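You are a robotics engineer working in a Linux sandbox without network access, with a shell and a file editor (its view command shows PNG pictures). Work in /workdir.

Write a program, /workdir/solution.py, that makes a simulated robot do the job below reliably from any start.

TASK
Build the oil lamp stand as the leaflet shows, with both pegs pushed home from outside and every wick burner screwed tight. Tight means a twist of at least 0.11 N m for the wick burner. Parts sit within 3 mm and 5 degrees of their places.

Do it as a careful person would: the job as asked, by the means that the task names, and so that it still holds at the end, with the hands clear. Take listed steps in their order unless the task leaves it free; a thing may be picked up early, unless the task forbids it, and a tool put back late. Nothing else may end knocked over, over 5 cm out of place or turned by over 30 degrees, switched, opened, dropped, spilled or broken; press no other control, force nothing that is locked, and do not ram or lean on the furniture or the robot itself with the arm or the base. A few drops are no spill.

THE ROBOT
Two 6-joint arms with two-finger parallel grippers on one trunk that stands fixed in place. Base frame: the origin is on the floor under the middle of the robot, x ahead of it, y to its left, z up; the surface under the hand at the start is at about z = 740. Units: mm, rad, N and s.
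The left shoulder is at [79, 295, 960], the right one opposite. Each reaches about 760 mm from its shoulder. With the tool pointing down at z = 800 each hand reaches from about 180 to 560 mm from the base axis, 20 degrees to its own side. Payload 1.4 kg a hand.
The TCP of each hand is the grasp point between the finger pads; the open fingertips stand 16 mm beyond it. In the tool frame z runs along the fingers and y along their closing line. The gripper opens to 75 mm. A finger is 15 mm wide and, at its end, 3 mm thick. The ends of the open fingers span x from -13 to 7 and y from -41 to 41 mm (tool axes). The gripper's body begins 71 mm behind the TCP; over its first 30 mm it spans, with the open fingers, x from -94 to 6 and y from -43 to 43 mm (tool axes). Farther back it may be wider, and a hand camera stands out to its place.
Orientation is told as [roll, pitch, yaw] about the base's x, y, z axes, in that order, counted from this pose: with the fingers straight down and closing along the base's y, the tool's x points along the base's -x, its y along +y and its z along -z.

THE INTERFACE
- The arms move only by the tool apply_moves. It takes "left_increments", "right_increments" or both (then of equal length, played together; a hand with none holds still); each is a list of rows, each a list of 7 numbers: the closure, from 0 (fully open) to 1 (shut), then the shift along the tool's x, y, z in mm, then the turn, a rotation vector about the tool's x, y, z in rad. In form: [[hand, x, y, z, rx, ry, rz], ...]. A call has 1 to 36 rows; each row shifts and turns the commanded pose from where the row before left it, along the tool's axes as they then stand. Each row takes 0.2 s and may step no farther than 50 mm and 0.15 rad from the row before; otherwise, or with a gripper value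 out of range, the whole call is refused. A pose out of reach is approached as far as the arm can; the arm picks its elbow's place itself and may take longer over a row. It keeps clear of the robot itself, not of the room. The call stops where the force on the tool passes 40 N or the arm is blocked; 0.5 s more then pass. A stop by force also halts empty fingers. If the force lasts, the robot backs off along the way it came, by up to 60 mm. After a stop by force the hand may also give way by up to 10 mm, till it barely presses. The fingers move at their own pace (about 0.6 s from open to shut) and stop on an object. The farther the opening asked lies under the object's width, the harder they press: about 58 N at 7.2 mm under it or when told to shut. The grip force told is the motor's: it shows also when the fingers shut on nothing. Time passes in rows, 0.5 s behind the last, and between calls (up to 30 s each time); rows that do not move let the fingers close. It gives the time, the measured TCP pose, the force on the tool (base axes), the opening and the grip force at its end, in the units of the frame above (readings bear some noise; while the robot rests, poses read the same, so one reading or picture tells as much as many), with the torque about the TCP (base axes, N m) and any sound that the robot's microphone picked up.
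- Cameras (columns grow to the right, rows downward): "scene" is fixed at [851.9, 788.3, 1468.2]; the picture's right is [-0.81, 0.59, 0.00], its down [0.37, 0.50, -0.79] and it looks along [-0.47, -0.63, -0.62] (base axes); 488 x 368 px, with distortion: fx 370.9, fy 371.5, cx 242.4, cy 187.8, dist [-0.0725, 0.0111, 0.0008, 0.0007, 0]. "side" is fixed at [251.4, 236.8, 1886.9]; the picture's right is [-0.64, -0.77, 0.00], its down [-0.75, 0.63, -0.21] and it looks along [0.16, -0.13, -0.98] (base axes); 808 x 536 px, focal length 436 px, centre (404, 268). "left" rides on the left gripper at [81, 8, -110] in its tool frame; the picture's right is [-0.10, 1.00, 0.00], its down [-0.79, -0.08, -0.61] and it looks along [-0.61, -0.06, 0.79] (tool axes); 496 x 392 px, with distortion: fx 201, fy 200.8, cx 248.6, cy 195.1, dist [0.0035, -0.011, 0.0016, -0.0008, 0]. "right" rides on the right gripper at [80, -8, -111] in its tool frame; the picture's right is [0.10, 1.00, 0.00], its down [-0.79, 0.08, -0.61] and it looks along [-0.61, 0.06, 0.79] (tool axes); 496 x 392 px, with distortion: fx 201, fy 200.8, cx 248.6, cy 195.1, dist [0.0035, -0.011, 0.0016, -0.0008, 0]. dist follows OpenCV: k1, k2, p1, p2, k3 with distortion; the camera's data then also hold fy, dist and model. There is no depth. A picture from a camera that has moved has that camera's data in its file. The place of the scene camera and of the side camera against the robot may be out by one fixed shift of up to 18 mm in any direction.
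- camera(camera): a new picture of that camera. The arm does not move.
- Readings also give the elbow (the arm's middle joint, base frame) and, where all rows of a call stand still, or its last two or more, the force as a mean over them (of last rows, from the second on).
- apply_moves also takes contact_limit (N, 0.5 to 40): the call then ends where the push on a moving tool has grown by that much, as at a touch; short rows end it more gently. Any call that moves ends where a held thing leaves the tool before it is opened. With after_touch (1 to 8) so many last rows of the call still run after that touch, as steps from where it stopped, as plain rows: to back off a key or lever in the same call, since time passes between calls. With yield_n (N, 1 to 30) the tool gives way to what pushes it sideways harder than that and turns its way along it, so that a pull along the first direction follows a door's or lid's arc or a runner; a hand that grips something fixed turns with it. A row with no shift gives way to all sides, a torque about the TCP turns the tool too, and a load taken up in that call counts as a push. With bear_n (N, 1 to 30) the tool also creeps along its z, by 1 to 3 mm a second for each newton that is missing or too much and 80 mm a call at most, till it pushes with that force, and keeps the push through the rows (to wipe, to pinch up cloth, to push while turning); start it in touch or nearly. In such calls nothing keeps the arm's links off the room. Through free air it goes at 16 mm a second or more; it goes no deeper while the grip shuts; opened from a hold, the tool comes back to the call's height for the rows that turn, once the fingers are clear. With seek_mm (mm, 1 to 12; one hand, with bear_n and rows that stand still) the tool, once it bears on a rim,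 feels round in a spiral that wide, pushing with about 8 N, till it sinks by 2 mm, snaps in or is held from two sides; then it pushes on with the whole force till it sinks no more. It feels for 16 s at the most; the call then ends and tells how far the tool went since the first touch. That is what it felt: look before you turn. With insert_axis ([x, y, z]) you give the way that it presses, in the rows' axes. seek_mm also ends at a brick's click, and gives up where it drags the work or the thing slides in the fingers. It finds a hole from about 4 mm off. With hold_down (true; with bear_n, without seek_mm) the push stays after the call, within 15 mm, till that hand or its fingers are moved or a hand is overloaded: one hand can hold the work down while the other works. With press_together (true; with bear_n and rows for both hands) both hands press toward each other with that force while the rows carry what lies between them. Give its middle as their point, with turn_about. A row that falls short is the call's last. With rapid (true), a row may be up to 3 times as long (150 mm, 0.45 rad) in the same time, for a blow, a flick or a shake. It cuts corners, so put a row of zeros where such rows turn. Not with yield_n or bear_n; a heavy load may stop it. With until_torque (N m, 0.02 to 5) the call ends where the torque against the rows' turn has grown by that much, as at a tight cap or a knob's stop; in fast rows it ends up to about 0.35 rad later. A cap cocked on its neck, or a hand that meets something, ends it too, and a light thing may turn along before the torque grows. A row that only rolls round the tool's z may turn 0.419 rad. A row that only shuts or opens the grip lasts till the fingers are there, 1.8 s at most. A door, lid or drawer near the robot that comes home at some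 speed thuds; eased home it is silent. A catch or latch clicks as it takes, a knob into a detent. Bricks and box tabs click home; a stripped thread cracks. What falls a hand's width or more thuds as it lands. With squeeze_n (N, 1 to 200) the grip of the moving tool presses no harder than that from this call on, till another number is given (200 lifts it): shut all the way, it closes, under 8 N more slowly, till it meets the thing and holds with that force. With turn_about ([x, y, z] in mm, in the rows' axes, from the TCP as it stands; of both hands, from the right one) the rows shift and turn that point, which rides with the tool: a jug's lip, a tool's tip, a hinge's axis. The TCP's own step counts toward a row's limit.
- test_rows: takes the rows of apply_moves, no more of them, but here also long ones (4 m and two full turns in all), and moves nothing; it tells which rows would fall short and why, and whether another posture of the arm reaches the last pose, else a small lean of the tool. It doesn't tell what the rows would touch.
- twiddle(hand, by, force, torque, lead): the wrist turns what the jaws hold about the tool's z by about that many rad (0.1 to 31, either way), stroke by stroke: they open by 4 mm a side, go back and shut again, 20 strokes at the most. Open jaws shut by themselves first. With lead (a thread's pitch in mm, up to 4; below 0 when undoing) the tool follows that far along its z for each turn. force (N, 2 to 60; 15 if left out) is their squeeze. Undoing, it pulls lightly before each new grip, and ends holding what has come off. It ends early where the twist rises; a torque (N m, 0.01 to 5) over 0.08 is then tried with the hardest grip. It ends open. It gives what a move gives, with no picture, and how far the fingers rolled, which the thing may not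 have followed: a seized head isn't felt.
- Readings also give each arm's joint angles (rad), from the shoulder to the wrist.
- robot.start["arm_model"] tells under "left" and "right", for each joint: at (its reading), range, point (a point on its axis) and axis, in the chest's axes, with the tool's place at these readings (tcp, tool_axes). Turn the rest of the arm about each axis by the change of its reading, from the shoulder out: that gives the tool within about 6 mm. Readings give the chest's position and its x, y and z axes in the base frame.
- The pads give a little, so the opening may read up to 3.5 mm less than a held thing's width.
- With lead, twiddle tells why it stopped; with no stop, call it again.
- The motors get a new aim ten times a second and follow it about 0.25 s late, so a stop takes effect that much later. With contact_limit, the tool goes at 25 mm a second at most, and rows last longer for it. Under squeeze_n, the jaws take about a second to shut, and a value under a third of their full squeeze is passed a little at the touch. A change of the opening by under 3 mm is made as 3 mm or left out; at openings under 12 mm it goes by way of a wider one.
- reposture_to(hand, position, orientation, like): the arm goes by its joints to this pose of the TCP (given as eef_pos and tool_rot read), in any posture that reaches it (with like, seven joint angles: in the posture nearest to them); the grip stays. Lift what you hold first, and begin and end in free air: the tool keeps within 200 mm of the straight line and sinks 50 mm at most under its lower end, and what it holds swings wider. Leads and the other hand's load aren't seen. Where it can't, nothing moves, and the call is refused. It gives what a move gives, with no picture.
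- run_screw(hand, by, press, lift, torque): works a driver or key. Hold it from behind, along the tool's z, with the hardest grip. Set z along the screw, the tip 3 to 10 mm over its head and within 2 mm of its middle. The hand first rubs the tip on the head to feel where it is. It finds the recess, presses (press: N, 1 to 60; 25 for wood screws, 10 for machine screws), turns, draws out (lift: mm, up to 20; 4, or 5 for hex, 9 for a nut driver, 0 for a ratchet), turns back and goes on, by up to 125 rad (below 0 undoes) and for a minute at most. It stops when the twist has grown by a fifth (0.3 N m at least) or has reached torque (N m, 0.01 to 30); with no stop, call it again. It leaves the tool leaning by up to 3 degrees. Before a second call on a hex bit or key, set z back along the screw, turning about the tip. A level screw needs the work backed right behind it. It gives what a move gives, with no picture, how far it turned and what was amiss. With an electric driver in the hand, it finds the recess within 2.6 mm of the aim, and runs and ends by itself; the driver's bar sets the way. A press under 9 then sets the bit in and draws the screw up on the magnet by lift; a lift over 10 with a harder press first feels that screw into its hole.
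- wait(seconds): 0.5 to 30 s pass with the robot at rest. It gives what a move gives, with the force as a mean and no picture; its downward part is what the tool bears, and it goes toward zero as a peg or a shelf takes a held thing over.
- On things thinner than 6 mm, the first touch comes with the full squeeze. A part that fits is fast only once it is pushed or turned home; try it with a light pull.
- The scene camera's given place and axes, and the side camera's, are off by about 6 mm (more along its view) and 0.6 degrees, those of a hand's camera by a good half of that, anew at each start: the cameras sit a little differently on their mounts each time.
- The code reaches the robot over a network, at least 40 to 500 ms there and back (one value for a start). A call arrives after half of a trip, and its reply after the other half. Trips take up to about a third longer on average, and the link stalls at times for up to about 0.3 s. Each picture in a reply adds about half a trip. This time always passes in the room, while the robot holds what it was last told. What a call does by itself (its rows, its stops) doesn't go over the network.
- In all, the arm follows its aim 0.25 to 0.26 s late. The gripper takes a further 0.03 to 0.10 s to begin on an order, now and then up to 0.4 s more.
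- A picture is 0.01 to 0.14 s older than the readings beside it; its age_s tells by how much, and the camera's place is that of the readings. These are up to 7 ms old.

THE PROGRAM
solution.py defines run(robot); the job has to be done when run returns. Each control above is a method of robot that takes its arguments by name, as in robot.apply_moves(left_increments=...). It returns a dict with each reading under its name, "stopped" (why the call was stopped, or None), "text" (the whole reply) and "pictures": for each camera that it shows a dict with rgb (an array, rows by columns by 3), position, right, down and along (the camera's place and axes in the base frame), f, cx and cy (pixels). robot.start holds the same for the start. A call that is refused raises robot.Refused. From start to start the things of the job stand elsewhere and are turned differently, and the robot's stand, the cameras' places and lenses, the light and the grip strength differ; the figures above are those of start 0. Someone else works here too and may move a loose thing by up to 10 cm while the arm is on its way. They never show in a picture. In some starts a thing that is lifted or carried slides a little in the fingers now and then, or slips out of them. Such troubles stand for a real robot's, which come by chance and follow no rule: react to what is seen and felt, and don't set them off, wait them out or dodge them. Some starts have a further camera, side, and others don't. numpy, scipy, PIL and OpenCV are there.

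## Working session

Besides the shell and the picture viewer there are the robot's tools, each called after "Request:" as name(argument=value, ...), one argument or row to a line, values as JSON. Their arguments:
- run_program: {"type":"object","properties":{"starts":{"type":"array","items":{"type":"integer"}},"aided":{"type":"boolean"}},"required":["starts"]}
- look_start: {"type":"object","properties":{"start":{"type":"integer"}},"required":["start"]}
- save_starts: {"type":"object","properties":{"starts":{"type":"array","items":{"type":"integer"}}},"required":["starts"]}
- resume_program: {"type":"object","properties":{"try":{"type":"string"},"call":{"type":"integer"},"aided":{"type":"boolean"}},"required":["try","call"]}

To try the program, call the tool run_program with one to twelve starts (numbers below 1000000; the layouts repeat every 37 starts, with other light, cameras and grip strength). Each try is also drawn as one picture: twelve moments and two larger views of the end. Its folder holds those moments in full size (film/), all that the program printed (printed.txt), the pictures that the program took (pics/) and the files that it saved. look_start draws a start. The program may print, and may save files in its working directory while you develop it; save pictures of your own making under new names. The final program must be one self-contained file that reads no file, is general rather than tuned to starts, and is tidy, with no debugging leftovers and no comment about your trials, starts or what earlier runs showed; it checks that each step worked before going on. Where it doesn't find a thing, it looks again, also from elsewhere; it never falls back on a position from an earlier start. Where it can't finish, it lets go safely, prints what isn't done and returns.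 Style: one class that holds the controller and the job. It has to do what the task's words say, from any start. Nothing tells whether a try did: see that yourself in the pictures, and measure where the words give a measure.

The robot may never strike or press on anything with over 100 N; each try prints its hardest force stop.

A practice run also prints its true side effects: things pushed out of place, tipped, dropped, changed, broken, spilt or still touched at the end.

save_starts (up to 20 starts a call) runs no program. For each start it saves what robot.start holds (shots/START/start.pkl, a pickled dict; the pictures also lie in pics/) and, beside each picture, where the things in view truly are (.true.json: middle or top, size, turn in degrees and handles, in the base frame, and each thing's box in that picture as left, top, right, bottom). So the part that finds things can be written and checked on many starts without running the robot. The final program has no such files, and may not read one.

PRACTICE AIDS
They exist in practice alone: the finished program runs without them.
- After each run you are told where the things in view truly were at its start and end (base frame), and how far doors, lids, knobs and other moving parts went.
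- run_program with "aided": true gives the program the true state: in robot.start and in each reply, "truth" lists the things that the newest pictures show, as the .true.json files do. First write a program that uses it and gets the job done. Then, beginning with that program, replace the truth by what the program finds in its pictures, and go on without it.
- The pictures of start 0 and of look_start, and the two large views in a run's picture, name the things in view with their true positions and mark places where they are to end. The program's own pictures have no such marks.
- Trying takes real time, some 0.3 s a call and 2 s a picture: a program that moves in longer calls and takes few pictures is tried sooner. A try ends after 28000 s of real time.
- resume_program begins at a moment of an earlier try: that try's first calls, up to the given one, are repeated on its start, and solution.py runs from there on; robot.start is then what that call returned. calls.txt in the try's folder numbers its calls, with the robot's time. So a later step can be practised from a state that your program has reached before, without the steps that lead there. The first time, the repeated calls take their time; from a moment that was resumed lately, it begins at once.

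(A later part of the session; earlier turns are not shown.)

```bash
cd /workdir && cat src/b_see.py
```

```text
# ---------------------------------------------------------------- pictures

# Hue range in degrees and least saturation of each material, counted from the table's colour.
COLOURS = {"walnut": (41, 72, 0.3), "beech": (26, 40, 0.42), "warm": (5, 72, 0.35),
           "yellow": (5, 27, 0.5), "green": (-78, -10, 0.25), "glass": (15, 65, 0.14)}


def camera_pose(picture):
    axes = np.column_stack([picture[key] for key in ("right", "down", "along")])
    return pose(Rotation.from_matrix(axes).as_matrix(), picture["position"])


def view_of(picture, frame):
    raw = picture["rgb"].astype(np.float32)
    image, light = (cv2.GaussianBlur(each, (0, 0), 0.6) for each in (raw, (raw / 255) ** 1.7))
    logs = np.log(image + 10)
    return Record(frame=frame, image=image, light=light, size=np.array(image.shape[1::-1]), maps={},
                  focal=np.array([picture["f"], picture.get("fy", picture["f"])]),
                  centre=np.array([picture["cx"], picture["cy"]]),
                  lens=np.array(picture.get("dist", np.zeros(5)), float),
                  chroma=logs[..., ::2] - logs[..., 1:2],
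                  covered=np.zeros(image.shape[:2], np.uint8))


def depth(view, points):
    return (points - view.frame[:3, 3]) @ view.frame[:3, 2]


def project(view, points):
    local = (points - view.frame[:3, 3]) @ view.frame[:3, :3]
    flat = local[..., :2] / np.maximum(local[..., 2:], 1e-3)
    flat /= np.maximum(np.abs(flat).max(-1, keepdims=True) / 8, 1)
    x, y = np.clip(flat[..., 0], -1.4, 1.4), np.clip(flat[..., 1], -1.1, 1.1)
    k1, k2, p1, p2, k3 = view.lens
    square = x * x + y * y
    flat *= (1 + square * (k1 + square * (k2 + square * k3)))[..., None]
    flat += np.stack([2 * p1 * x * y + p2 * (square + 2 * x * x),
                      2 * p2 * x * y + p1 * (square + 2 * y * y)], -1)
    return flat * view.focal + view.centre


def on_level(view, pixels, height):
    """Where the rays of these pixels meet a level plane."""
    matrix = np.diag([*view.focal, 1.0])
    matrix[:2, 2] = view.centre
    flat = cv2.undistortPoints(np.reshape(pixels, (-1, 1, 2)).astype(float), matrix, view.lens)[:, 0]
    rays = np.column_stack([flat, np.ones(len(flat))]) @ view.frame[:3, :3].T
    return view.frame[:3, 3] + rays * (height - view.frame[2, 3]) / np.minimum(rays[:, 2:], -1e-3)


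def read(image, pixels):
    grid = np.asarray(pixels, np.float32).reshape(len(pixels), -1, 2)
    values = cv2.remap(image, grid, None, cv2.INTER_LINEAR, borderMode=cv2.BORDER_REPLICATE)
    return values.reshape(pixels.shape[:-1] + image.shape[2:])


def in_sight(view, points):
    pixels = project(view, points)
    inside = (depth(view, points) > 30) & ((pixels > 4) & (pixels < view.size - 5)).all(-1)
    columns, rows = np.clip(np.rint(pixels), 0, view.size - 1).astype(int).T
    return inside & (view.covered[rows, columns] == 0)


def fill(mask, pixels):
    cv2.fillPoly(mask, [np.rint(pixels * 8).astype(np.int32)], 1, shift=3)


def widened(mask, pixels):
    return cv2.dilate(mask, cv2.getStructuringElement(cv2.MORPH_ELLIPSE, (2 * pixels + 1,) * 2))


def likeness(view, colour):
    """For each pixel, how well it matches a material, from 0 to 1."""
    if colour not in view.maps:
        red, blue = (view.chroma - view.table).transpose(2, 0, 1)
        if colour == "black":
            match = ramp(view.image.mean(2), 100, 50) * ramp(np.hypot(red - 0.17, blue + 0.19), 0.22, 0.12)
        elif colour == "cloth":
            shade = 0.08 * ramp(view.image.mean(2), 70, 45)
            match = ramp(cv2.blur(np.hypot(red, blue) - shade, (3, 3)), 0.17, 0.09)
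        else:
            low, high, least = COLOURS[colour]
            hue = np.degrees(np.arctan2(red, -blue))
            match = (ramp(hue, low - 4, low + 2) * ramp(hue, high + 4, high - 2)
                     * ramp(np.hypot(red, blue), 0.7 * least, 1.3 * least))
        view.maps[colour] = match.astype(np.float32)
    return view.maps[colour]


def edge_tensor(view, blur):
    if blur not in view.maps:
        image = cv2.GaussianBlur(view.image, (0, 0), blur)
        across, down = (cv2.Sobel(image, -1, *order) * (blur + 1) / 8 for order in ((1, 0), (0, 1)))
        view.maps[blur] = np.dstack([(across ** 2).sum(2), (across * down).sum(2), (down ** 2).sum(2)])
    return view.maps[blur]


def edge_samples(view, form, frame, blockers, spacing=2.5):
    """Evenly spaced points on the edges that a shape at this pose shows to the camera."""
    eye = view.frame[:3, 3]
    rows = visible_edges(form, apply(inverse(frame), eye[None])[0])
    points = apply(frame, rows[:, :3])
    sunk = points[:, 2] < TABLE + CLOTH
    points[sunk, 2] = TABLE + CLOTH
    pixels = project(view, points)
    along, out = (project(view, points + 0.2 * rows[:, at:at + 3] @ frame[:3, :3].T) - pixels
                  for at in (3, 6))
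    normals = unit(along) @ [[0, 1], [-1, 0]]
    normals *= np.where((out * normals).sum(1) < 0, -1, 1)[:, None]
    steps = np.cumsum(np.minimum(np.linalg.norm(along, axis=1) * 10 / spacing, 1))
    spaced = np.diff(np.floor(steps), prepend=0) > 0
    keep = np.flatnonzero(spaced & in_sight(view, points))
    if form.colour != "glass":
        spaced[keep] = ~hidden(points[keep], eye, solids_of([(form, frame)]))
        keep = keep[spaced[keep]]
    keep = keep[~hidden(points[keep], eye, blockers)]
    points = points[keep]
    slopes = np.stack([(project(view, points + 0.1 * axis) - pixels[keep]) * 10 for axis in (X, Y, Z)], -1)
    return Record(count=len(keep), share=len(keep) / max(spaced.sum(), 1), pixels=pixels[keep],
                  normals=normals[keep], sort=rows[keep, 9], weight=np.where(sunk[keep], 0.4, 1.0),
                  motion=np.concatenate([slopes, np.cross((points - frame[:3, 3])[:, None], slopes)], -1))


def search(view, form, frame, covariance, blockers, random):
    """The step, within this uncertainty, that best lays a shape over the picture."""
    values, vectors = np.linalg.eigh(covariance)
    root, step = vectors * np.sqrt(np.maximum(values, 0)), np.zeros(6)
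    samples = edge_samples(view, form, frame, blockers)
    if samples.count < 8:
        return step
    pick = np.unique(np.linspace(0, samples.count - 1, 90).astype(int))
    motion, normals, sort = samples.motion[pick] @ root, samples.normals[pick], samples.sort[pick]
    values, vectors = np.linalg.eigh(np.einsum("nia,nib->ab", motion, motion) / len(pick))
    sizes = np.sqrt(np.maximum(values, 1e-9))
    if sizes.max() < 1:
        return step
    motion, colour = (motion @ vectors).reshape(-1, 6), likeness(view, form.colour)
    squares = np.column_stack([normals[:, 0] ** 2, 2 * normals.prod(1), normals[:, 1] ** 2])
    pool = random.normal(size=(int(np.clip(25 * np.maximum(sizes, 1).prod(), 150, 1500)), 6))
    pool *= np.minimum(sizes, 1.3)
    pool[0], grain = 0, max(sizes.max() / 3, 1.0)
    while True:
        pixels = samples.pixels[pick] + (pool @ motion.T).reshape(len(pool), -1, 2)
        probe = np.clip(grain, 2, 5) * normals
        contrast = (read(colour, pixels - probe) - read(colour, pixels + probe)) * (sort == OUTLINE)
        tensor = read(edge_tensor(view, 1.0 if grain < 2 else 2.0), pixels)
        strength = np.sqrt(np.maximum((tensor * squares).sum(2), 0))
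        score = (0.7 * contrast + strength / (strength + 12)).mean(1) - 0.006 * (pool ** 2).sum(1)
        best = pool[np.argsort(-score)[:12]]
        if grain < 0.8:
            return root @ vectors @ best[0]
        noise = random.normal(size=(240, 6)) * np.minimum(grain / sizes, 0.6 * np.minimum(sizes, 1))
        pool, grain = np.concatenate([best, np.tile(best, (20, 1)) + noise]), grain / 1.8


def find_edges(view, samples, colour, reach):
    """For each sample, the offset of the best edge along its normal, and that edge's weight."""
    offsets = np.arange(-reach - 2, reach + 3)
    normals = samples.normals[:, None]
    pixels = samples.pixels[:, None] + offsets[:, None] * normals
    bands = pixels + np.arange(-1, 2)[:, None, None, None] * normals @ [[0, 1], [-1, 0]]
    change, light = (profile[:, 2:] - profile[:, :-2]
                     for profile in (read(image, bands).mean(0) for image in (view.image, view.light)))
    size, light = np.linalg.norm(change, axis=2)[:, 1:-1], np.linalg.norm(light, axis=2)
    match = read(likeness(view, colour), pixels)
    sort = samples.sort[:, None]
    favour = np.where(sort == OUTLINE, np.clip(0.6 + match[:, :-4] - match[:, 4:], 0.2, 1.3),
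                      np.where((sort == RIM) & (change.sum(2)[:, 1:-1] > 0), 0.1, 1))
    crest = (light[:, 1:-1] >= light[:, :-2]) & (light[:, 1:-1] > light[:, 2:]) & (size > 5)
    score = crest * favour * size / (size + 15) * np.exp(-(offsets[2:-2] / reach) ** 2)
    rows, best = np.arange(samples.count), score.argmax(1)
    before, peak, after = (light[rows, best + k] for k in range(3))
    offset = offsets[2 + best] + 0.5 * (before - after) / np.minimum(before - 2 * peak + after, -1e-9)
    weight = (size / (size + 15) * np.minimum(favour * 1.7, 1))[rows, best]
    return np.where(score[rows, best] > 0, offset, reach), weight * (score[rows, best] > 0)


def fit(view, form, frame, covariance, blockers, random):
    """Fits a shape near a pose. Gives the step found, in information form, and its support."""
    step = search(view, form, frame, covariance, blockers, random)
    step += search(view, form, nudged(frame, step), covariance / 25, blockers, random)
    for reach in (3, 2):
        samples = edge_samples(view, form, nudged(frame, step), blockers)
        if samples.count < 8:
            return None
        offsets, weights = find_edges(view, samples, form.colour, reach)
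        slopes = np.einsum("ni,nia->na", samples.normals, samples.motion)
        wanted = offsets + slopes @ step
        swell = (samples.sort != CREASE) * 1.0  # blur may fatten a shape
        misses = offsets
        for scale in (reach / 2,) * 3 + (reach / 3,) * 3:
            trust = 1.5 * weights * samples.weight / (1 + (misses / scale) ** 2) ** 2
            trust /= 1 + samples.count / 200
            fat = swell * trust / (swell ** 2 @ trust + 12)
            weighted = slopes.T * trust - np.outer(slopes.T @ fat, swell * trust)
            information, pull = weighted @ slopes, weighted @ wanted
            step = covariance @ np.linalg.solve(np.eye(6) + information @ covariance, pull)
            misses = wanted - slopes @ step
            misses -= swell * (fat @ misses)
    hits = ramp(np.abs(misses), 1.3, 0.7) * ramp(weights, 0.15, 0.45)
    counts = np.where(samples.sort == CREASE, 0.3, 1.0) * samples.weight
    inside = (samples.pixels - 2 * samples.normals)[None, samples.sort == OUTLINE]
    colour, bare = (read(likeness(view, name), inside).mean() if inside.size else 0.5
                    for name in (form.colour, "cloth"))
    facing = counts * unit(slopes[:, :3] @ frame[:3, :3]).T ** 2  # how far each edge faces each axis
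    return Record(step=step, information=information, pull=pull, count=samples.count,
                  share=samples.share, support=hits @ counts / counts.sum(),
                  weakest=((facing @ hits + 2) / (facing.sum(1) + 2)).min(),
                  colour=colour, bare=bare,
                  error=np.sqrt(hits @ misses ** 2 / max(hits.sum(), 1)))


def silhouette(view, bodies):
    mask = np.zeros_like(view.covered)
    for form, frame in bodies:
        for corners in (apply(frame, hull) for hull in form.hulls):
            if depth(view, corners).max() > 30:
                fill(mask, cv2.convexHull(np.float32(project(view, corners)))[:, 0])
    return mask


def centroid(mask):
    moments = cv2.moments(mask, True)
    return np.array([moments["m10"], moments["m01"]]) / max(moments["m00"], 1)


def backdrop(view, known):
    """The wide stretches of a picture that show neither the table nor a known part."""
    foreign = np.uint8((likeness(view, "cloth") < 0.5) & (known == 0)) | view.covered
    core = cv2.distanceTransform(foreign, cv2.DIST_L2, 3) > 35
    return np.uint8(cv2.distanceTransform(np.uint8(~core), cv2.DIST_L2, 3) < 36)


def patches(view, colour, ignored):
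    """Masks of the patches of one colour that border on the table."""
    match = np.uint8(ndimage.binary_fill_holes(likeness(view, colour) > 0.5)) & (1 - ignored)
    count, labels, stats, _ = cv2.connectedComponentsWithStats(
        cv2.morphologyEx(match, cv2.MORPH_OPEN, np.ones((3, 3), np.uint8)))
    for label in np.flatnonzero(stats[1:, 4] >= 50) + 1:
        patch = np.uint8(labels == label)
        border = (widened(patch, 5) > widened(patch, 3)) & (ignored == 0)
        opaque = np.median(np.hypot(*(view.chroma[patch > 0] - view.table).T)) > 0.55
        if border.any() and likeness(view, "cloth")[border].mean() > 0.25 and not (colour == "glass" and opaque):
            yield patch


def propose(view, kind, patch, ignored, level):
    """The resting poses in which a part best covers a patch, each with its overlap."""
    form, counted, area, result = SHAPES[kind], 1 - ignored, cv2.countNonZero(patch), []
    flat = on_level(view, np.argwhere(patch)[::1 + area // 300, ::-1], level + 10)[:, :2]
    along = np.linalg.eigh(np.cov(flat.T))[1][:, 1]
    for family in RESTS[kind]:
        family = spin(np.arctan2(along[1], along[0]) * Z) @ family
        height = level + apply(family[0], form.solids[:1, :3])[0, 2]
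        place = aim = on_level(view, centroid(patch), height)[0] * [1, 1, 0] + level * Z
        if not (140 < aim[0] < 900 and abs(aim[1]) < 800):
            continue
        scored = []
        for rest, _ in itertools.product(family, range(3 if len(family) < 3 or area > 3000 else 2)):
            mask = silhouette(view, [(form, shift(place) @ rest)]) & counted
            size, common = cv2.countNonZero(mask), cv2.countNonZero(mask & patch)
            if not scored and not area / 4 < size < area * 4:
                break
            scored.append((common / (size + area - common), shift(place) @ rest))
            place = place + (aim - on_level(view, centroid(mask if size else patch), height)[0]) * [1, 1, 0]
        result += sorted(scored, key=lambda each: each[0])[-1:]
    return result


# ---------------------------------------------------------------- what else stands on the table

CELL, CORNER = 8.0, np.array([120, -800, TABLE])
CELLS = CORNER + CELL * np.moveaxis(np.indices((100, 200, 36)), 0, -1).astype(np.float32)


def carve(views, bodies):
    """Which cells show table, and how high something unknown can stand on each of them."""
    free = np.zeros(CELLS.shape[:3], bool)
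    lit, foreign, top = np.zeros((3, *CELLS.shape[:2]), np.uint8)
    for view in views:
        known = widened(silhouette(view, bodies), 3) | view.covered
        cloth = cv2.erode(view.cloth & (1 - view.covered), np.ones((3, 3), np.uint8))
        classes = cloth * (1 + view.bright) + 3 * (1 - (view.cloth | known))
        pixels = np.float32(project(view, CELLS.reshape(len(CELLS), -1, 3)))
        seen = cv2.remap(classes, pixels, None, cv2.INTER_NEAREST).reshape(free.shape)
        seen *= depth(view, CELLS) > 30
        free |= (seen == 1) | (seen == 2)
        lit += seen[..., 0] == 2
        foreign += seen[..., 0] == 3
    labels = ndimage.label(ndimage.binary_opening(free[..., 0], iterations=2))[0]
    widest = np.argwhere((labels == np.bincount(labels[labels > 0]).argmax())
                         & ndimage.binary_opening(lit, iterations=2))
    fill(top, cv2.convexHull(widest[:, ::-1].copy())[:, 0])
    heights = np.where(free.any(2), free.argmax(2), free.shape[2]) * CELL
    unknown = (foreign >= 2) & (heights > 0) & ndimage.binary_erosion(top, iterations=3)
    return top, heights * ndimage.binary_opening(unknown, np.ones((3, 3)))


def sample(grid, points):
    cells = ((points - CORNER) / CELL).T[:grid.ndim]
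    return ndimage.map_coordinates(grid, cells, order=1, cval=99)
```

```bash
cd /workdir && cat src/c_est.py
```

```text
# ---------------------------------------------------------------- controller and job

OFFSETS = np.array([9, 7, 6, 35, 35, 40]) * 1e-3  # how far the joints' zeros may be out
GIVE = np.array([0, -2, -1, -19, -4, 0]) * 1e-3  # how they usually yield to the hand's weight
PLAY = np.array([1.2, 1.2, 1.5, 2.5, 2.5, 3.0]) * 1e-3  # joint error that no calibration explains
MODEL_ERROR = spread(0.12, 0.0012)
STANDOFF, SLACK = 45.0, 9.0  # how far the hand stops short of a part, and each finger beside it
LIFT = 15 * Z
PITCH = 2.0
# Where each hand looks over the table from: x, y, heading and tilt.
LOOKOUTS = [(320, 190, -0.3, 0.1), (300, 130, -0.9, 0.1), (420, 140, -0.6, 0.25), (510, 200, -0.25, 0.25),
            (490, 430, 0, 0.2), (330, 520, 0.8, 0.15), (270, 300, 0.9, 0.05), (300, 390, 0.1, 0.1)]
SQUEEZE = {"post": 40, "rail": 45, "peg": 45, "green": 25, "yellow": 25, "burner": 30, "chimney": 12,
           "finial": 35}


class Setback(Exception):
    """A step did not go as planned."""


class LampStand:
    """The controller of both arms, and the job."""

    def __init__(self, robot):
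        self.robot, self.reading = robot, robot.start
        self.random = np.random.default_rng(0)
        self.covariance, self.nodes, self.things = np.zeros((0, 0)), [], []
        self.steps, self.hints, self.mishaps, self.upset = leaflet(), [], [], False
        self.table_top, self.peg_pushes = np.zeros(CELLS.shape[:2]), 0
        self.note_clutter(170.0 * (CELLS[:, :, 0, 0] > 200))
        self.arms = [self.new_arm("left", 1), self.new_arm("right", -1)]

    # ------------------------------------------------------------ estimation

    def new_node(self, covariance, **fields):
        """Adds six unknowns to the filter: a frame on a parent, or one value for each joint."""
        count = len(self.covariance)
        self.covariance = np.pad(self.covariance, (0, 6))
        self.covariance[count:, count:] = covariance
        self.nodes.append(Record(at=slice(count, count + 6), **fields))
        return self.nodes[-1]

    def new_arm(self, name, side):
        """An arm of unknown errors. These are known to leave the TCP true at its home place."""
        read_pose = self.read_pose(name)
        arm = Record(name=name, side=side, joints=backward(side, aimed([310, 300 * side, 960], 0, 0)),
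                     mount=inverse(read_pose) @ camera_pose(self.reading["pictures"][name]),
                     table=np.float32([-0.15, 0.09]), lead=np.array([-STICTION, STICTION]),
                     closure=0.0, load=None, parked=False)
        arm.offset, arm.give, arm.play = (
            self.new_node(np.diag(size ** 2), value=mean)
            for size, mean in ((OFFSETS, np.zeros(6)), (np.abs(GIVE) + 0.003, GIVE), (PLAY, np.zeros(6))))
        arm.foot = self.new_node(spread([20, 20, 8], 0.003), parent=None, frame=shift(shoulder(side)))
        arm.tool = self.new_node(spread(2, 0.012), parent=arm, frame=np.eye(4))
        arm.camera = self.new_node(spread([2.5, 2, 3.5], 0.005), parent=arm.tool, frame=arm.mount)
        arm.image = self.new_node(spread(0, 0), parent=None, frame=np.eye(4))  # of what it holds
        tool, slopes = self.locate(arm.tool)
        information = np.diag([0.4, 0.4, 0.4, 0, 0, 0])
        self.update(slopes, information, information @ difference(forward(side, arm.joints), tool))
        self.note_joints(arm, backward(side, read_pose))
        arm.aim = arm.joints.copy()
        return arm

    def true_joints(self, arm, joints):
        return joints + arm.offset.value + arm.play.value + arm.give.value * sag(joints)

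    def locate(self, node):
        """The pose of a node in the room, and how it depends on the filter's unknowns."""
        if node is None:
            return np.eye(4), np.zeros((6, len(self.covariance)))
        is_arm = hasattr(node, "joints")
        parent, slopes = self.locate(node.foot if is_arm else node.parent)
        if is_arm:
            joints = self.true_joints(node, node.joints)
            frame = parent @ shift(-shoulder(node.side)) @ forward(node.side, joints)
            turns = jacobian(node.side, joints)
            own = [(node.offset, turns), (node.play, turns),
                   (node.give, turns * sag(joints))]
        else:
            frame, own = parent @ node.frame, [(node, np.eye(6))]
        slopes = lever(frame[:3, 3] - parent[:3, 3]) @ slopes
        for unknown, effect in own:
            slopes[:, unknown.at] += twice(parent[:3, :3]) @ effect
        return frame, slopes

    def where(self, node):
        return self.locate(node)[0]

    def relative(self, node, other):
        """The pose of a node, and how its place against another node depends on the unknowns."""
        (frame, slopes), (origin, others) = self.locate(node), self.locate(other)
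        return frame, slopes - lever(frame[:3, 3] - origin[:3, 3]) @ others

    def update(self, slopes, information, pull):
        """One Kalman step, with a measurement in information form."""
        cross = self.covariance @ slopes.T
        gain = cross @ np.linalg.inv(np.eye(6) + information @ (slopes @ cross + MODEL_ERROR))
        self.covariance -= gain @ information @ cross.T
        self.covariance = (self.covariance + self.covariance.T) / 2
        steps = gain @ pull
        for node in self.nodes:
            if hasattr(node, "value"):
                node.value = node.value + steps[node.at]
            else:
                node.frame = nudged(node.frame, steps[node.at])

    def loosen(self, node, covariance):
        """Makes a node less certain, by a covariance in the room's axes."""
        axes = twice(self.where(node.parent)[:3, :3])
        self.covariance[node.at, node.at] += axes.T @ covariance @ axes

    def attach(self, node, parent):
        """Lets a node ride on another from now on, where it now is."""
        frame, slopes = self.relative(node, parent)
        origin = self.where(parent)
        change = np.eye(len(self.covariance))
        change[node.at] = twice(origin[:3, :3].T) @ slopes
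        self.covariance = change @ self.covariance @ change.T
        node.parent, node.frame = parent, inverse(origin) @ frame

    def assume(self, node, parent, frame, covariance):
        """Forgets where a node was and puts it at a frame on a parent."""
        self.covariance[node.at], self.covariance[:, node.at] = 0, 0
        node.parent, node.frame = parent, frame
        self.loosen(node, covariance)

    def note_joints(self, arm, joints):
        """Takes over new joint readings; the play changes as the joints travel."""
        travel = np.abs(joints - arm.joints)
        kept = np.exp(-travel / 0.4 - travel.sum() / 1.5)
        arm.joints, arm.play.value = joints, arm.play.value * kept
        self.covariance[arm.play.at] *= kept[:, None]
        self.covariance[:, arm.play.at] *= kept
        self.covariance[arm.play.at, arm.play.at] += np.diag((1 - kept ** 2) * PLAY ** 2)

    def new_thing(self, kind, frame, covariance):
        thing = self.new_node(covariance, kind=kind, shape=SHAPES[kind], parent=None, frame=frame,
                              eyes=[], trusted=False, misses=0, votes=0, seen=None, seat=None)
        self.things.append(thing)
        return thing

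    def forget(self, thing):
        for node in self.nodes:
            if getattr(node, "parent", None) is thing:
                self.attach(node, None)
        self.things.remove(thing)
        self.nodes.remove(thing)
        self.covariance = np.delete(np.delete(self.covariance, thing.at, 0), thing.at, 1)
        for index, node in enumerate(self.nodes):
            node.at = slice(6 * index, 6 * index + 6)

    def sure(self, kind):
        """The parts of a kind that were seen from enough places."""
        return [thing for thing in self.things if thing.kind == kind and thing.trusted]

    def missing(self):
        return [kind for kind, count in COUNTS.items() if len(self.sure(kind)) < count]

    # ------------------------------------------------------------ seeing

    def gap(self, arm):
        return float(self.reading[arm.name + "_finger_gap"])

    def picture(self, arm):
        return self.robot.camera(camera=arm.name)["pictures"][arm.name]

    def view(self, arm, picture):
        """The view that a picture of a hand camera gives, with both hands masked out."""
        self.note_joints(arm, backward(arm.side, camera_pose(picture) @ inverse(arm.mount)))
        view = view_of(picture, self.where(arm.camera))
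        view.arm, tool, gap = arm, self.where(arm.tool), self.gap(arm)
        slider = np.array([[7, 23, -68.5], [7, -35, -68.5], [7, -35, -90], [7, 23, -90]]) + gap / 2 * Y
        housing = np.array([[-5, -44, -72], [-5, 44, -72], [-5, 50, -130], [-5, -50, -130]])
        for corners in (*on_fingers(FINGER, gap), slider * [1, arm.side, 1], housing):
            fill(view.covered, project(view, apply(tool, corners)))
        other = self.other(arm)
        for *centre, radius in np.column_stack(self.balls(other, other.joints, self.gap(other))):
            away = depth(view, np.array(centre))
            if away > 40:
                cv2.circle(view.covered, np.rint(project(view, np.array(centre))).astype(int).tolist(),
                           int((radius + 6) * view.focal[0] / away), 1, -1)
        view.covered = widened(view.covered, 3)
        self.note_table(view)
        return view

    def note_table(self, view):
        """Finds the blue of the table, which all other colours are counted from."""
        grid = np.mgrid[220:760:10, -480:480:10, TABLE:TABLE + 1].reshape(3, -1).T
        values = read(view.chroma, project(view, grid)[:, None])[:, 0]
        values = values[in_sight(view, grid) & (values[:, 1] - values[:, 0] > 0.14)]
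        if len(values) > 150:
            view.arm.table = np.median(values, 0)
        view.table = view.arm.table

    def calibrate_camera(self, view):
        """Finds where the camera sits on the hand, from the outline of the fingers."""
        frame, slopes = self.relative(view.arm.tool, view.arm.camera)
        bare = Record(**{**vars(view), "covered": np.zeros_like(view.covered)})
        found = fit(bare, finger_shape(self.gap(view.arm)), frame,
                    slopes @ self.covariance @ slopes.T + MODEL_ERROR, solids_of([]), self.random)
        if found and found.support > 0.6:
            self.update(slopes, found.information / 4, found.pull / 4)
            view.frame = self.where(view.arm.camera)
        return found

    def blockers(self, but):
        return solids_of([(thing.shape, self.where(thing)) for thing in self.things
                          if thing is not but and thing.kind != "chimney"])

    def match(self, view, thing, doubt=0):
        """Fits one thing to a view, within its own uncertainty and some further doubt."""
        view.frame = self.where(view.arm.camera)
        frame, slopes = self.relative(view.arm.image if thing is view.arm.load else thing, view.arm.camera)
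        covariance = slopes @ self.covariance @ slopes.T + MODEL_ERROR + doubt
        found = fit(view, thing.shape, frame, covariance, self.blockers(thing), self.random)
        if found:
            found.slopes = slopes
            found.good = (found.support > (0.5 if np.all(doubt == 0) else 0.58) and found.weakest > 0.35
                          and (found.colour > 0.3 or thing.trusted and found.support > 0.65 > 2 * found.bare)
                          and found.step @ np.linalg.solve(covariance, found.step) < 25
                          and found.count * found.support > 14)
        return found

    def measure(self, view, thing, doubt=0):
        """Lets the filter learn from a thing in a view, if it is there."""
        found = thing.seen = self.match(view, thing, doubt)
        if not (found and found.good):
            return False
        self.loosen(thing, np.zeros((6, 6)) + 4 * doubt)
        self.update(found.slopes, found.information, found.pull)
        view.frame = self.where(view.arm.camera)
        if found.support > 0.62 and found.share > 0.5:
            thing.misses = 0
            if all(np.linalg.norm(view.frame[:3, 3] - eye) > 60 for eye in thing.eyes):
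                thing.eyes = thing.eyes[-4:] + [view.frame[:3, 3]]
                thing.trusted |= len(thing.eyes) >= (5 if self.toppled(thing) else 2)
        if thing.kind == "finial" and thing.parent is None and self.upright(thing):
            self.orient(view, thing)
        return True

    def orient(self, view, finial):
        """Turns the finial as its outline in all views so far suggests; edges alone may mislead."""
        frames = shift(finial.frame[:3, 3]) @ turns(36)[:18]
        match = (likeness(view, finial.shape.colour) - 0.5) * (1 - view.covered)
        finial.votes = finial.votes + np.array(
            [match[silhouette(view, [(finial.shape, frame)]) > 0].sum() for frame in frames])
        best = frames[finial.votes.argmax()]
        if abs(best[:3, 0] @ finial.frame[:3, 1]) > 0.25:
            finial.frame = best
            self.loosen(finial, spread(0, [0, 0, 0.15]))

    def sliding(self, thing, size, turn):
        """The doubt about a thing that may have been moved along what it rests on."""
        return spread([size, size, 0], [0, 0, turn * (thing.kind not in ROUND or not self.upright(thing))])

    def upright(self, thing):
        return abs(self.where(thing)[2, 2]) > 0.9

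    def toppled(self, thing):
        """Whether a part rests in a way that is unusual for it."""
        return thing.kind != "finial" and self.upright(thing) == (thing.kind == "peg")

    def state(self):
        return self.covariance.copy(), [dict(vars(node)) for node in self.nodes]

    def restore(self, state):
        self.covariance = state[0].copy()
        for node, fields in zip(self.nodes, state[1]):
            vars(node).update(fields)

    def track(self, view):
        """Measures all things in a view. In doubt, the match that most of them agree with counts."""
        sizes = []
        for thing in self.things:
            points = apply(self.where(thing), thing.shape.skin)
            sizes.append(in_sight(view, points).sum() / np.linalg.norm(points - view.frame[:3, 3], axis=1).mean())
            thing.seen = None
        things = [self.things[index] for index in np.argsort(sizes)[::-1] if sizes[index] > 0.01]
        slopes = [self.relative(thing, view.arm.camera)[1][:3] for thing in things]
        if all(np.trace(each @ self.covariance @ each.T) < 7 ** 2 for each in slopes[:3]):
            for thing in things:
                self.measure(view, thing)
            return
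        start, outcomes = self.state(), []
        for first in sorted(things, key=lambda thing: thing.kind in ("base", "rail", "chimney"))[:6]:
            self.restore(start)
            rest = [thing for thing in [first] + [thing for thing in things if thing is not first]
                    if not self.measure(view, thing)]
            rest = [thing for thing in rest if not self.measure(view, thing) and self.amiss(thing)]
            outcomes.append((sum(thing.seen.support for thing in things if self.found(thing)), self.state()))
            if len(rest) <= len(things) / 6:
                break
        self.restore(max(outcomes, key=lambda each: each[0])[1])
        view.frame = self.where(view.arm.camera)

    def found(self, thing):
        return bool(thing.seen and thing.seen.good)

    def amiss(self, thing):
        """Whether the last view should have shown a thing well, and did not."""
        return bool(thing.seen and not thing.seen.good and thing.seen.share > 0.6 and thing.seen.count > 18)

    def weed(self, view):
        """Follows the loose parts that have shifted, and forgets those that are not there."""
        for thing in [thing for thing in self.things if self.amiss(thing) and thing.parent is None]:
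            bare = thing.seen.bare
            if not thing.trusted:
                self.forget(thing)
            elif not self.measure(view, thing, self.sliding(thing, 3, 0.05)):
                thing.misses += 6 if bare > 0.75 else 3 if bare > 0.5 else 0.5
                if thing.misses > 5 and thing.kind not in ("base", "rail"):
                    self.lose(thing)
        for thing in sorted(self.things, key=lambda thing: len(thing.eyes)):
            if thing.seen and thing.parent is None and thing.kind not in ("base", "rail") and self.clashes(thing):
                self.forget(thing)

    def clashes(self, thing):
        points = apply(self.where(thing), np.vstack([thing.shape.skin, thing.shape.solids[:, :3]]))
        return distance(points, solids_of(self.bodies(thing))).min() < -5

    def lose(self, thing):
        self.hints += [self.where(thing)[:3, 3]] * 3
        self.forget(thing)

    def guess(self, view, kinds, patch, ignored):
        """Adds the part that explains a patch best, if one does."""
        guesses = sorted(((overlap, kind, frame) for kind in kinds
                          for overlap, frame in propose(view, kind, patch, ignored, TABLE) if overlap > 0.5),
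                         key=lambda each: -each[0])
        best, choice = 0.66, None
        for overlap, kind, rest in guesses[:4]:
            blind = kind == "finial" and rest[2, 2] > 0.9  # the patch may not show how it is turned
            for frame in rest @ turns(10)[:5 if blind else 1]:
                thing = self.new_thing(kind, frame, spread(0.1, 0.002))
                away = np.linalg.norm((frame - view.frame)[:3, 3])
                found = self.match(view, thing, self.sliding(thing, away / 50, 0.2 if blind else 0.12))
                if (found and found.good and np.linalg.eigvalsh(found.information[:2, :2])[0] > 0.05
                        and not self.clashes(thing)):
                    score = found.support + (overlap - 0.75) / 4 - 0.1 * self.toppled(thing)
                    if score > best:
                        best, choice = score, (kind, nudged(frame, found.step * [1, 1, 0, 0, 0, 1]))
                self.forget(thing)
        if choice:
            thing = self.new_thing(*choice, spread(0.1, 0.002))
            self.measure(view, thing, self.sliding(thing, 4, 0.1))
        elif guesses:
            self.hints.insert(0, guesses[0][2][:3, 3])

    def discover(self, view):
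        """Looks for the missing parts among the patches that no known part accounts for."""
        for colour in COLOURS:
            kinds = [kind for kind in self.missing() if SHAPES[kind].colour == colour]
            if not kinds:
                continue
            known = widened(silhouette(view, self.bodies()), 2)
            ignored = known | view.covered
            if {"base", "rail"} <= {thing.kind for thing in self.things}:
                ignored |= backdrop(view, known)
            for patch in patches(view, colour, ignored):
                self.guess(view, kinds, patch, ignored)
        for thing in list(self.things):
            if not thing.trusted and thing.kind not in self.missing():
                self.forget(thing)

    def look(self, arm, picture=None):
        view = self.view(arm, picture or self.picture(arm))
        self.track(view)
        stand = [seat.thing for seat in self.seats() if seat.thing]
        if sum(map(self.amiss, stand)) > sum(map(self.found, stand)):
            self.loosen(stand[0], self.sliding(stand[0], 8, 0.03))
            self.track(view)
        view.found, view.amiss = sum(map(self.found, self.things)), sum(map(self.amiss, self.things))
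        self.weed(view)
        self.discover(view)
        return view

    def note_clutter(self, heights):
        """Keeps the distance of each cell from the unknown things, which stand this high."""
        near = distance(CELLS[:, :, 1].reshape(-1, 3), solids_of(self.bodies())) < 10
        self.heights = heights * ~near.reshape(heights.shape)
        empty = CELLS[..., 2] >= TABLE + self.heights[..., None]
        empty[-1, -1, 0] = False
        self.clutter = np.float32(ndimage.distance_transform_edt(empty) * CELL - CELL)
```

```bash
cd /workdir && cat src/d_mov.py
```

```text
    # ------------------------------------------------------------ reach and clearance

    def other(self, arm):
        return self.arms[arm is self.arms[0]]

    def reach(self, arm, tools, spare=0.03):
        """The joint readings that truly put the tool at these poses; NaN where none do."""
        foot = arm.foot.frame @ shift(-shoulder(arm.side))
        true = backward(arm.side, inverse(foot) @ tools @ inverse(arm.tool.frame))
        joints = true - arm.offset.value - arm.play.value
        for _ in range(2):
            joints = joints + true - self.true_joints(arm, joints)
        inside = ((joints > LOWEST + spare) & (joints < HIGHEST - spare)).all(-1)
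        return np.where((inside & (joints[..., 2] > 0.38 + 2 * spare))[..., None], joints, np.nan)

    def frames(self, arm, joints):
        """The true displacement of the links, and the true pose of the tool."""
        foot = arm.foot.frame @ shift(-shoulder(arm.side))
        frames = foot @ links(arm.side, self.true_joints(arm, joints))
        return frames, frames[..., 5, :, :] @ TOOL @ arm.tool.frame

    def balls(self, arm, joints, gap, load=None):
        """Centres and radii of balls that cover the arm, and what it carries."""
        frames, tool = self.frames(arm, joints)
        hand = [hand_balls(gap)]
        if load:
            hand.append(np.pad(apply(load.frame, load.shape.skin), ((0, 0), (0, 1))))
        groups = [(tool, np.concatenate(hand))]
        groups += [(frames[..., index, :, :], rows) for index, rows in LINK_BALLS.items()]
        return (np.concatenate([apply(frame, rows[:, :3]) for frame, rows in groups], -2),
                np.concatenate([rows[:, 3] for _, rows in groups]))

    def bodies(self, *but):
        return [(thing.shape, self.where(thing)) for thing in self.things if thing not in but]

    def clearance(self, arm, joints, gap, solids, load=None):
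        """For each posture, the least room between the arm and anything else."""
        centres, radii = self.balls(arm, joints, gap, load)
        points = centres.reshape(-1, 3)
        room = np.minimum(distance(points, solids), points[:, 2] - TABLE + 2)
        room = np.minimum(room, sample(self.clutter, points))
        as_read = apply(forward(arm.side, joints), HAND_BALLS[:, :3])  # by this the robot guards itself
        guard = distance(as_read.reshape(-1, 3), solids_of(TRUNK)).reshape(as_read.shape[:-1])
        return np.minimum((room.reshape(centres.shape[:-1]) - radii).min(-1),
                          (guard - HAND_BALLS[:, 3]).min(-1))

    def obstacles(self, arm):
        """All that a moving arm has to keep off: the things, the trunk and the other arm."""
        other = self.other(arm)
        centres, radii = self.balls(other, other.joints, self.gap(other))
        limbs = [(Record(solids=[np.r_[centre, [radius + 15] * 3, 1]]), np.eye(4))
                 for centre, radius in zip(centres, radii) if radius > 25]
        return solids_of(self.bodies(arm.load) + TRUNK + limbs)

    def route(self, arm, goal, gap):
        """Postures that lead the arm to a goal, clear of everything."""
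        solids, ends = self.obstacles(arm), np.array([arm.joints, goal])
        tools = self.frames(arm, ends)[1]
        inward = unit((shoulder(arm.side) - tools[:, :3, 3]) * [1, 1, 0])
        moves = [shift(up * Z + back * inward) @ tools
                 for up in (25, 60, 110, 170, 240) for back in (0, 50, 120, 200)]
        swings = self.random.uniform(*np.sort(ends[:, 0]) + [-0.3, 0.3], 40) * -arm.side
        places = shoulder(arm.side) + apply(spin(swings[:, None] * Z), self.random.uniform(
            [[220, 0, -60]], [[520, 0, 160]], (40, 1, 3)))[:, 0]
        moves.append(aimed(places, swings, self.random.uniform(0, 0.9, 40)))
        stops = self.reach(arm, np.concatenate(moves))
        stops = stops[np.isfinite(stops[:, 0])]
        margin = 22.0
        stops = np.concatenate([ends, stops[self.clearance(arm, stops, gap, solids, arm.load) > 8]])
        tight = np.minimum(self.clearance(arm, ends, gap, solids, arm.load) - 2, margin)
        costs = np.linalg.norm((stops[:, None] - stops) * SWEEP, axis=-1) + 15
        checked = {}
        for least in (margin, 8.0, 3.0):
            open_costs = costs.copy()
            for _ in range(120):
                before = csgraph.dijkstra(open_costs, indices=1, return_predecessors=True)[1]
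                if before[0] < 0:
                    break
                way = [0]
                while way[-1] != 1:
                    way.append(before[way[-1]])
                for leg in zip(way, way[1:]):
                    if leg not in checked:
                        postures = np.linspace(*stops[list(leg)], int(costs[leg] / 10) + 2)
                        away = np.linalg.norm((postures[:, None] - ends) * SWEEP, axis=-1)
                        checked[leg] = (self.clearance(arm, postures, gap, solids, arm.load),
                                        (tight + 0.15 * away).min(1))
                    room, allowed = checked[leg]
                    if (room < np.minimum(allowed, least)).any():
                        open_costs[leg] = open_costs[leg[::-1]] = np.inf
                        break
                else:
                    return stops[way]
        raise Setback("no clear way for the %s arm" % arm.name)

    # ------------------------------------------------------------ moving

    def read_pose(self, name):
        turn = Rotation.from_euler("xyz", self.reading[name + "_tool_rot"]).as_matrix()
        return pose(turn, self.reading[name + "_eef_pos"]) @ DOWN

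    def take(self, reply):
        self.reading = reply
        for arm in self.arms:
            joints = backward(arm.side, self.read_pose(arm.name))
            told = np.delete(reply[arm.name + "_joint angles"], 2)
            self.note_joints(arm, joints if np.abs(joints - told).max() < 0.003 else told)
        return reply

    def send(self, aims, **options):
        """Plays lists of commanded postures, one list for each arm that is to move."""
        paths = [np.vstack([arm.aim, path]) for arm, path in aims]
        while True:
            rows = [rows_between(forward(arm.side, path)) for (arm, _), path in zip(aims, paths)]
            long = np.flatnonzero(np.max([np.linalg.norm(each.reshape(-1, 2, 3), axis=2) / [48, 0.145]
                                          for each in rows], (0, 2)) > 1)
            if not len(long):
                break
            paths = [np.insert(path, long + 1, (path[long] + path[long + 1]) / 2, 0) for path in paths]
        for first in range(0, len(rows[0]), 36):
            for (arm, _), path, each in zip(aims, paths, rows):
                options[arm.name + "_increments"] = [[arm.closure, *row]
                                                     for row in each[first:first + 36].tolist()]
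                arm.aim = path[:first + 37][-1]
            if self.take(self.robot.apply_moves(**options))["stopped"]:
                for arm, _ in aims:
                    self.relax(arm)
                return False
        return True

    def with_lead(self, arm, path):
        """Commands that make the joints follow a path although they stick."""
        pull, result = np.zeros(6), []
        for step, joints in zip(np.diff(path, axis=0, prepend=[arm.joints]), path):
            pull = np.clip(pull + step / 0.0012, -1, 1)
            result.append(joints + arm.lead.mean(0) + pull * (arm.lead[1] - arm.lead[0]) / 2)
        arm.pull = pull
        return np.clip(result, LOWEST + 0.003, HIGHEST - 0.003)

    def follow(self, ways, pace, learn=True):
        """Moves arms together along lists of postures, at so many mm a row at most."""
        lengths = np.max([np.linalg.norm(np.diff(way, axis=0) * SWEEP, axis=1) for _, way in ways], 0)
        marks = np.r_[0, np.cumsum(lengths + 1e-6)]
        time = np.linspace(0, 1, int(1.5 * marks[-1] / pace) + 3)[1:]
        share = np.r_[time * time * (3 - 2 * time), 1]
        aims = [(arm, self.with_lead(arm, np.column_stack(
            [np.interp(share * marks[-1], marks, column) for column in np.transpose(way)])))
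            for arm, way in ways]
        if not self.send(aims):
            raise Setback("the arm met something")
        for arm, way in ways if learn else ():
            short = way[-1] - arm.joints
            if np.abs(short).max() > 0.014:
                self.relax(arm)
            else:
                arm.lead = arm.lead + short * (0.1 + 0.3 * np.array([arm.pull < -0.9, arm.pull > 0.9]))
                arm.lead = np.clip(arm.lead, [-2 * STICTION, 0 * STICTION], [0 * STICTION, 2 * STICTION])

    def relax(self, arm):
        """Commands the arm to be just where it is, after a call that changed its command."""
        arm.aim = arm.joints + arm.lead.mean(0)
        tool = forward(arm.side, arm.aim)
        self.take(self.robot.reposture_to(
            hand=arm.name, position=tool[:3, 3].tolist(), like=np.insert(arm.aim, 2, 0).tolist(),
            orientation=Rotation.from_matrix((tool @ DOWN)[:3, :3]).as_euler("xyz").tolist()))

    def through(self, arm, tools):
        """The present posture, and those that take the tool on through these poses."""
        way = self.reach(arm, tools, spare=0.0)
        if np.isnan(way).any():
            raise Setback("out of the %s arm's reach" % arm.name)
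        return np.vstack([arm.joints, way])

    def glide(self, arm, tool, pace=12.0, learn=True):
        self.follow([(arm, self.through(arm, between(self.where(arm.tool), tool)))], pace, learn)

    def travel(self, arm, tool, gap=None, alone=True):
        if alone:
            self.park(self.other(arm))
        arm.parked, goal = False, self.reach(arm, tool, spare=0.0)
        if np.isnan(goal).any():
            raise Setback("out of the %s arm's reach" % arm.name)
        cramped = gap and self.clearance(arm, arm.joints, gap, self.obstacles(arm)) < 4
        if gap is not None and not cramped:
            arm.closure = 1 - gap / OPENING
        self.follow([(arm, self.route(arm, goal, self.gap(arm) if gap is None or cramped else gap))], 35.0)
        if cramped:
            self.fingers([arm], gap)

    def park(self, arm):
        if not arm.parked:
            self.travel(arm, aimed([290, 430 * arm.side, 1000], 0.2 * arm.side, 0.15), OPENING, alone=False)
            arm.parked = True

    def miss(self, arm, tool, point=np.eye(4)):
        """The step that a point on the tool still has to make for the tool to be at a pose."""
        return difference(tool @ point, self.where(arm.tool) @ point)

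    def settle(self, arm, tool, tolerance, point=np.eye(4), tries=4):
        """Corrects the tool's pose till a point on it is within a tolerance; counts the moves."""
        for count in range(tries):
            if np.linalg.norm(self.miss(arm, tool, point) * [1, 1, 0.5, 25, 25, 25]) < tolerance:
                return count
            self.glide(arm, tool)
        return tries

    def fingers(self, arms, gap, **options):
        for arm in arms:
            arm.closure = float(np.clip(1 - gap / OPENING, 0, 1))
        self.send([(arm, [arm.aim] * 4) for arm in arms], **options)

    def loaded(self, arm, joints, wrench):
        """The command that makes the arm, in a posture, bear on something with a force and torque."""
        torques = wrench @ jacobian(arm.side, self.true_joints(arm, joints))
        bend = torques / STIFFNESS
        return joints + arm.lead.mean(0) + bend + np.clip(bend / 0.01, -1, 1) * STICTION

    def press(self, pushes):
        """Pushes with (arm, force, point) for a moment, and eases off again."""
        aims = []
        for arm, force, point in pushes:
            wrench = np.r_[force, np.cross(point - self.where(arm.tool)[:3, 3], force)]
            aims.append((arm, [self.loaded(arm, arm.joints, share * wrench)
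                               for share in (0.2, 0.4, 0.6, 0.8, 1, 1)]))
        self.send(aims)
        self.send([(arm, np.linspace(arm.aim, arm.joints + arm.lead.mean(0), 4)[1:])
                   for arm, _, _ in pushes])
```

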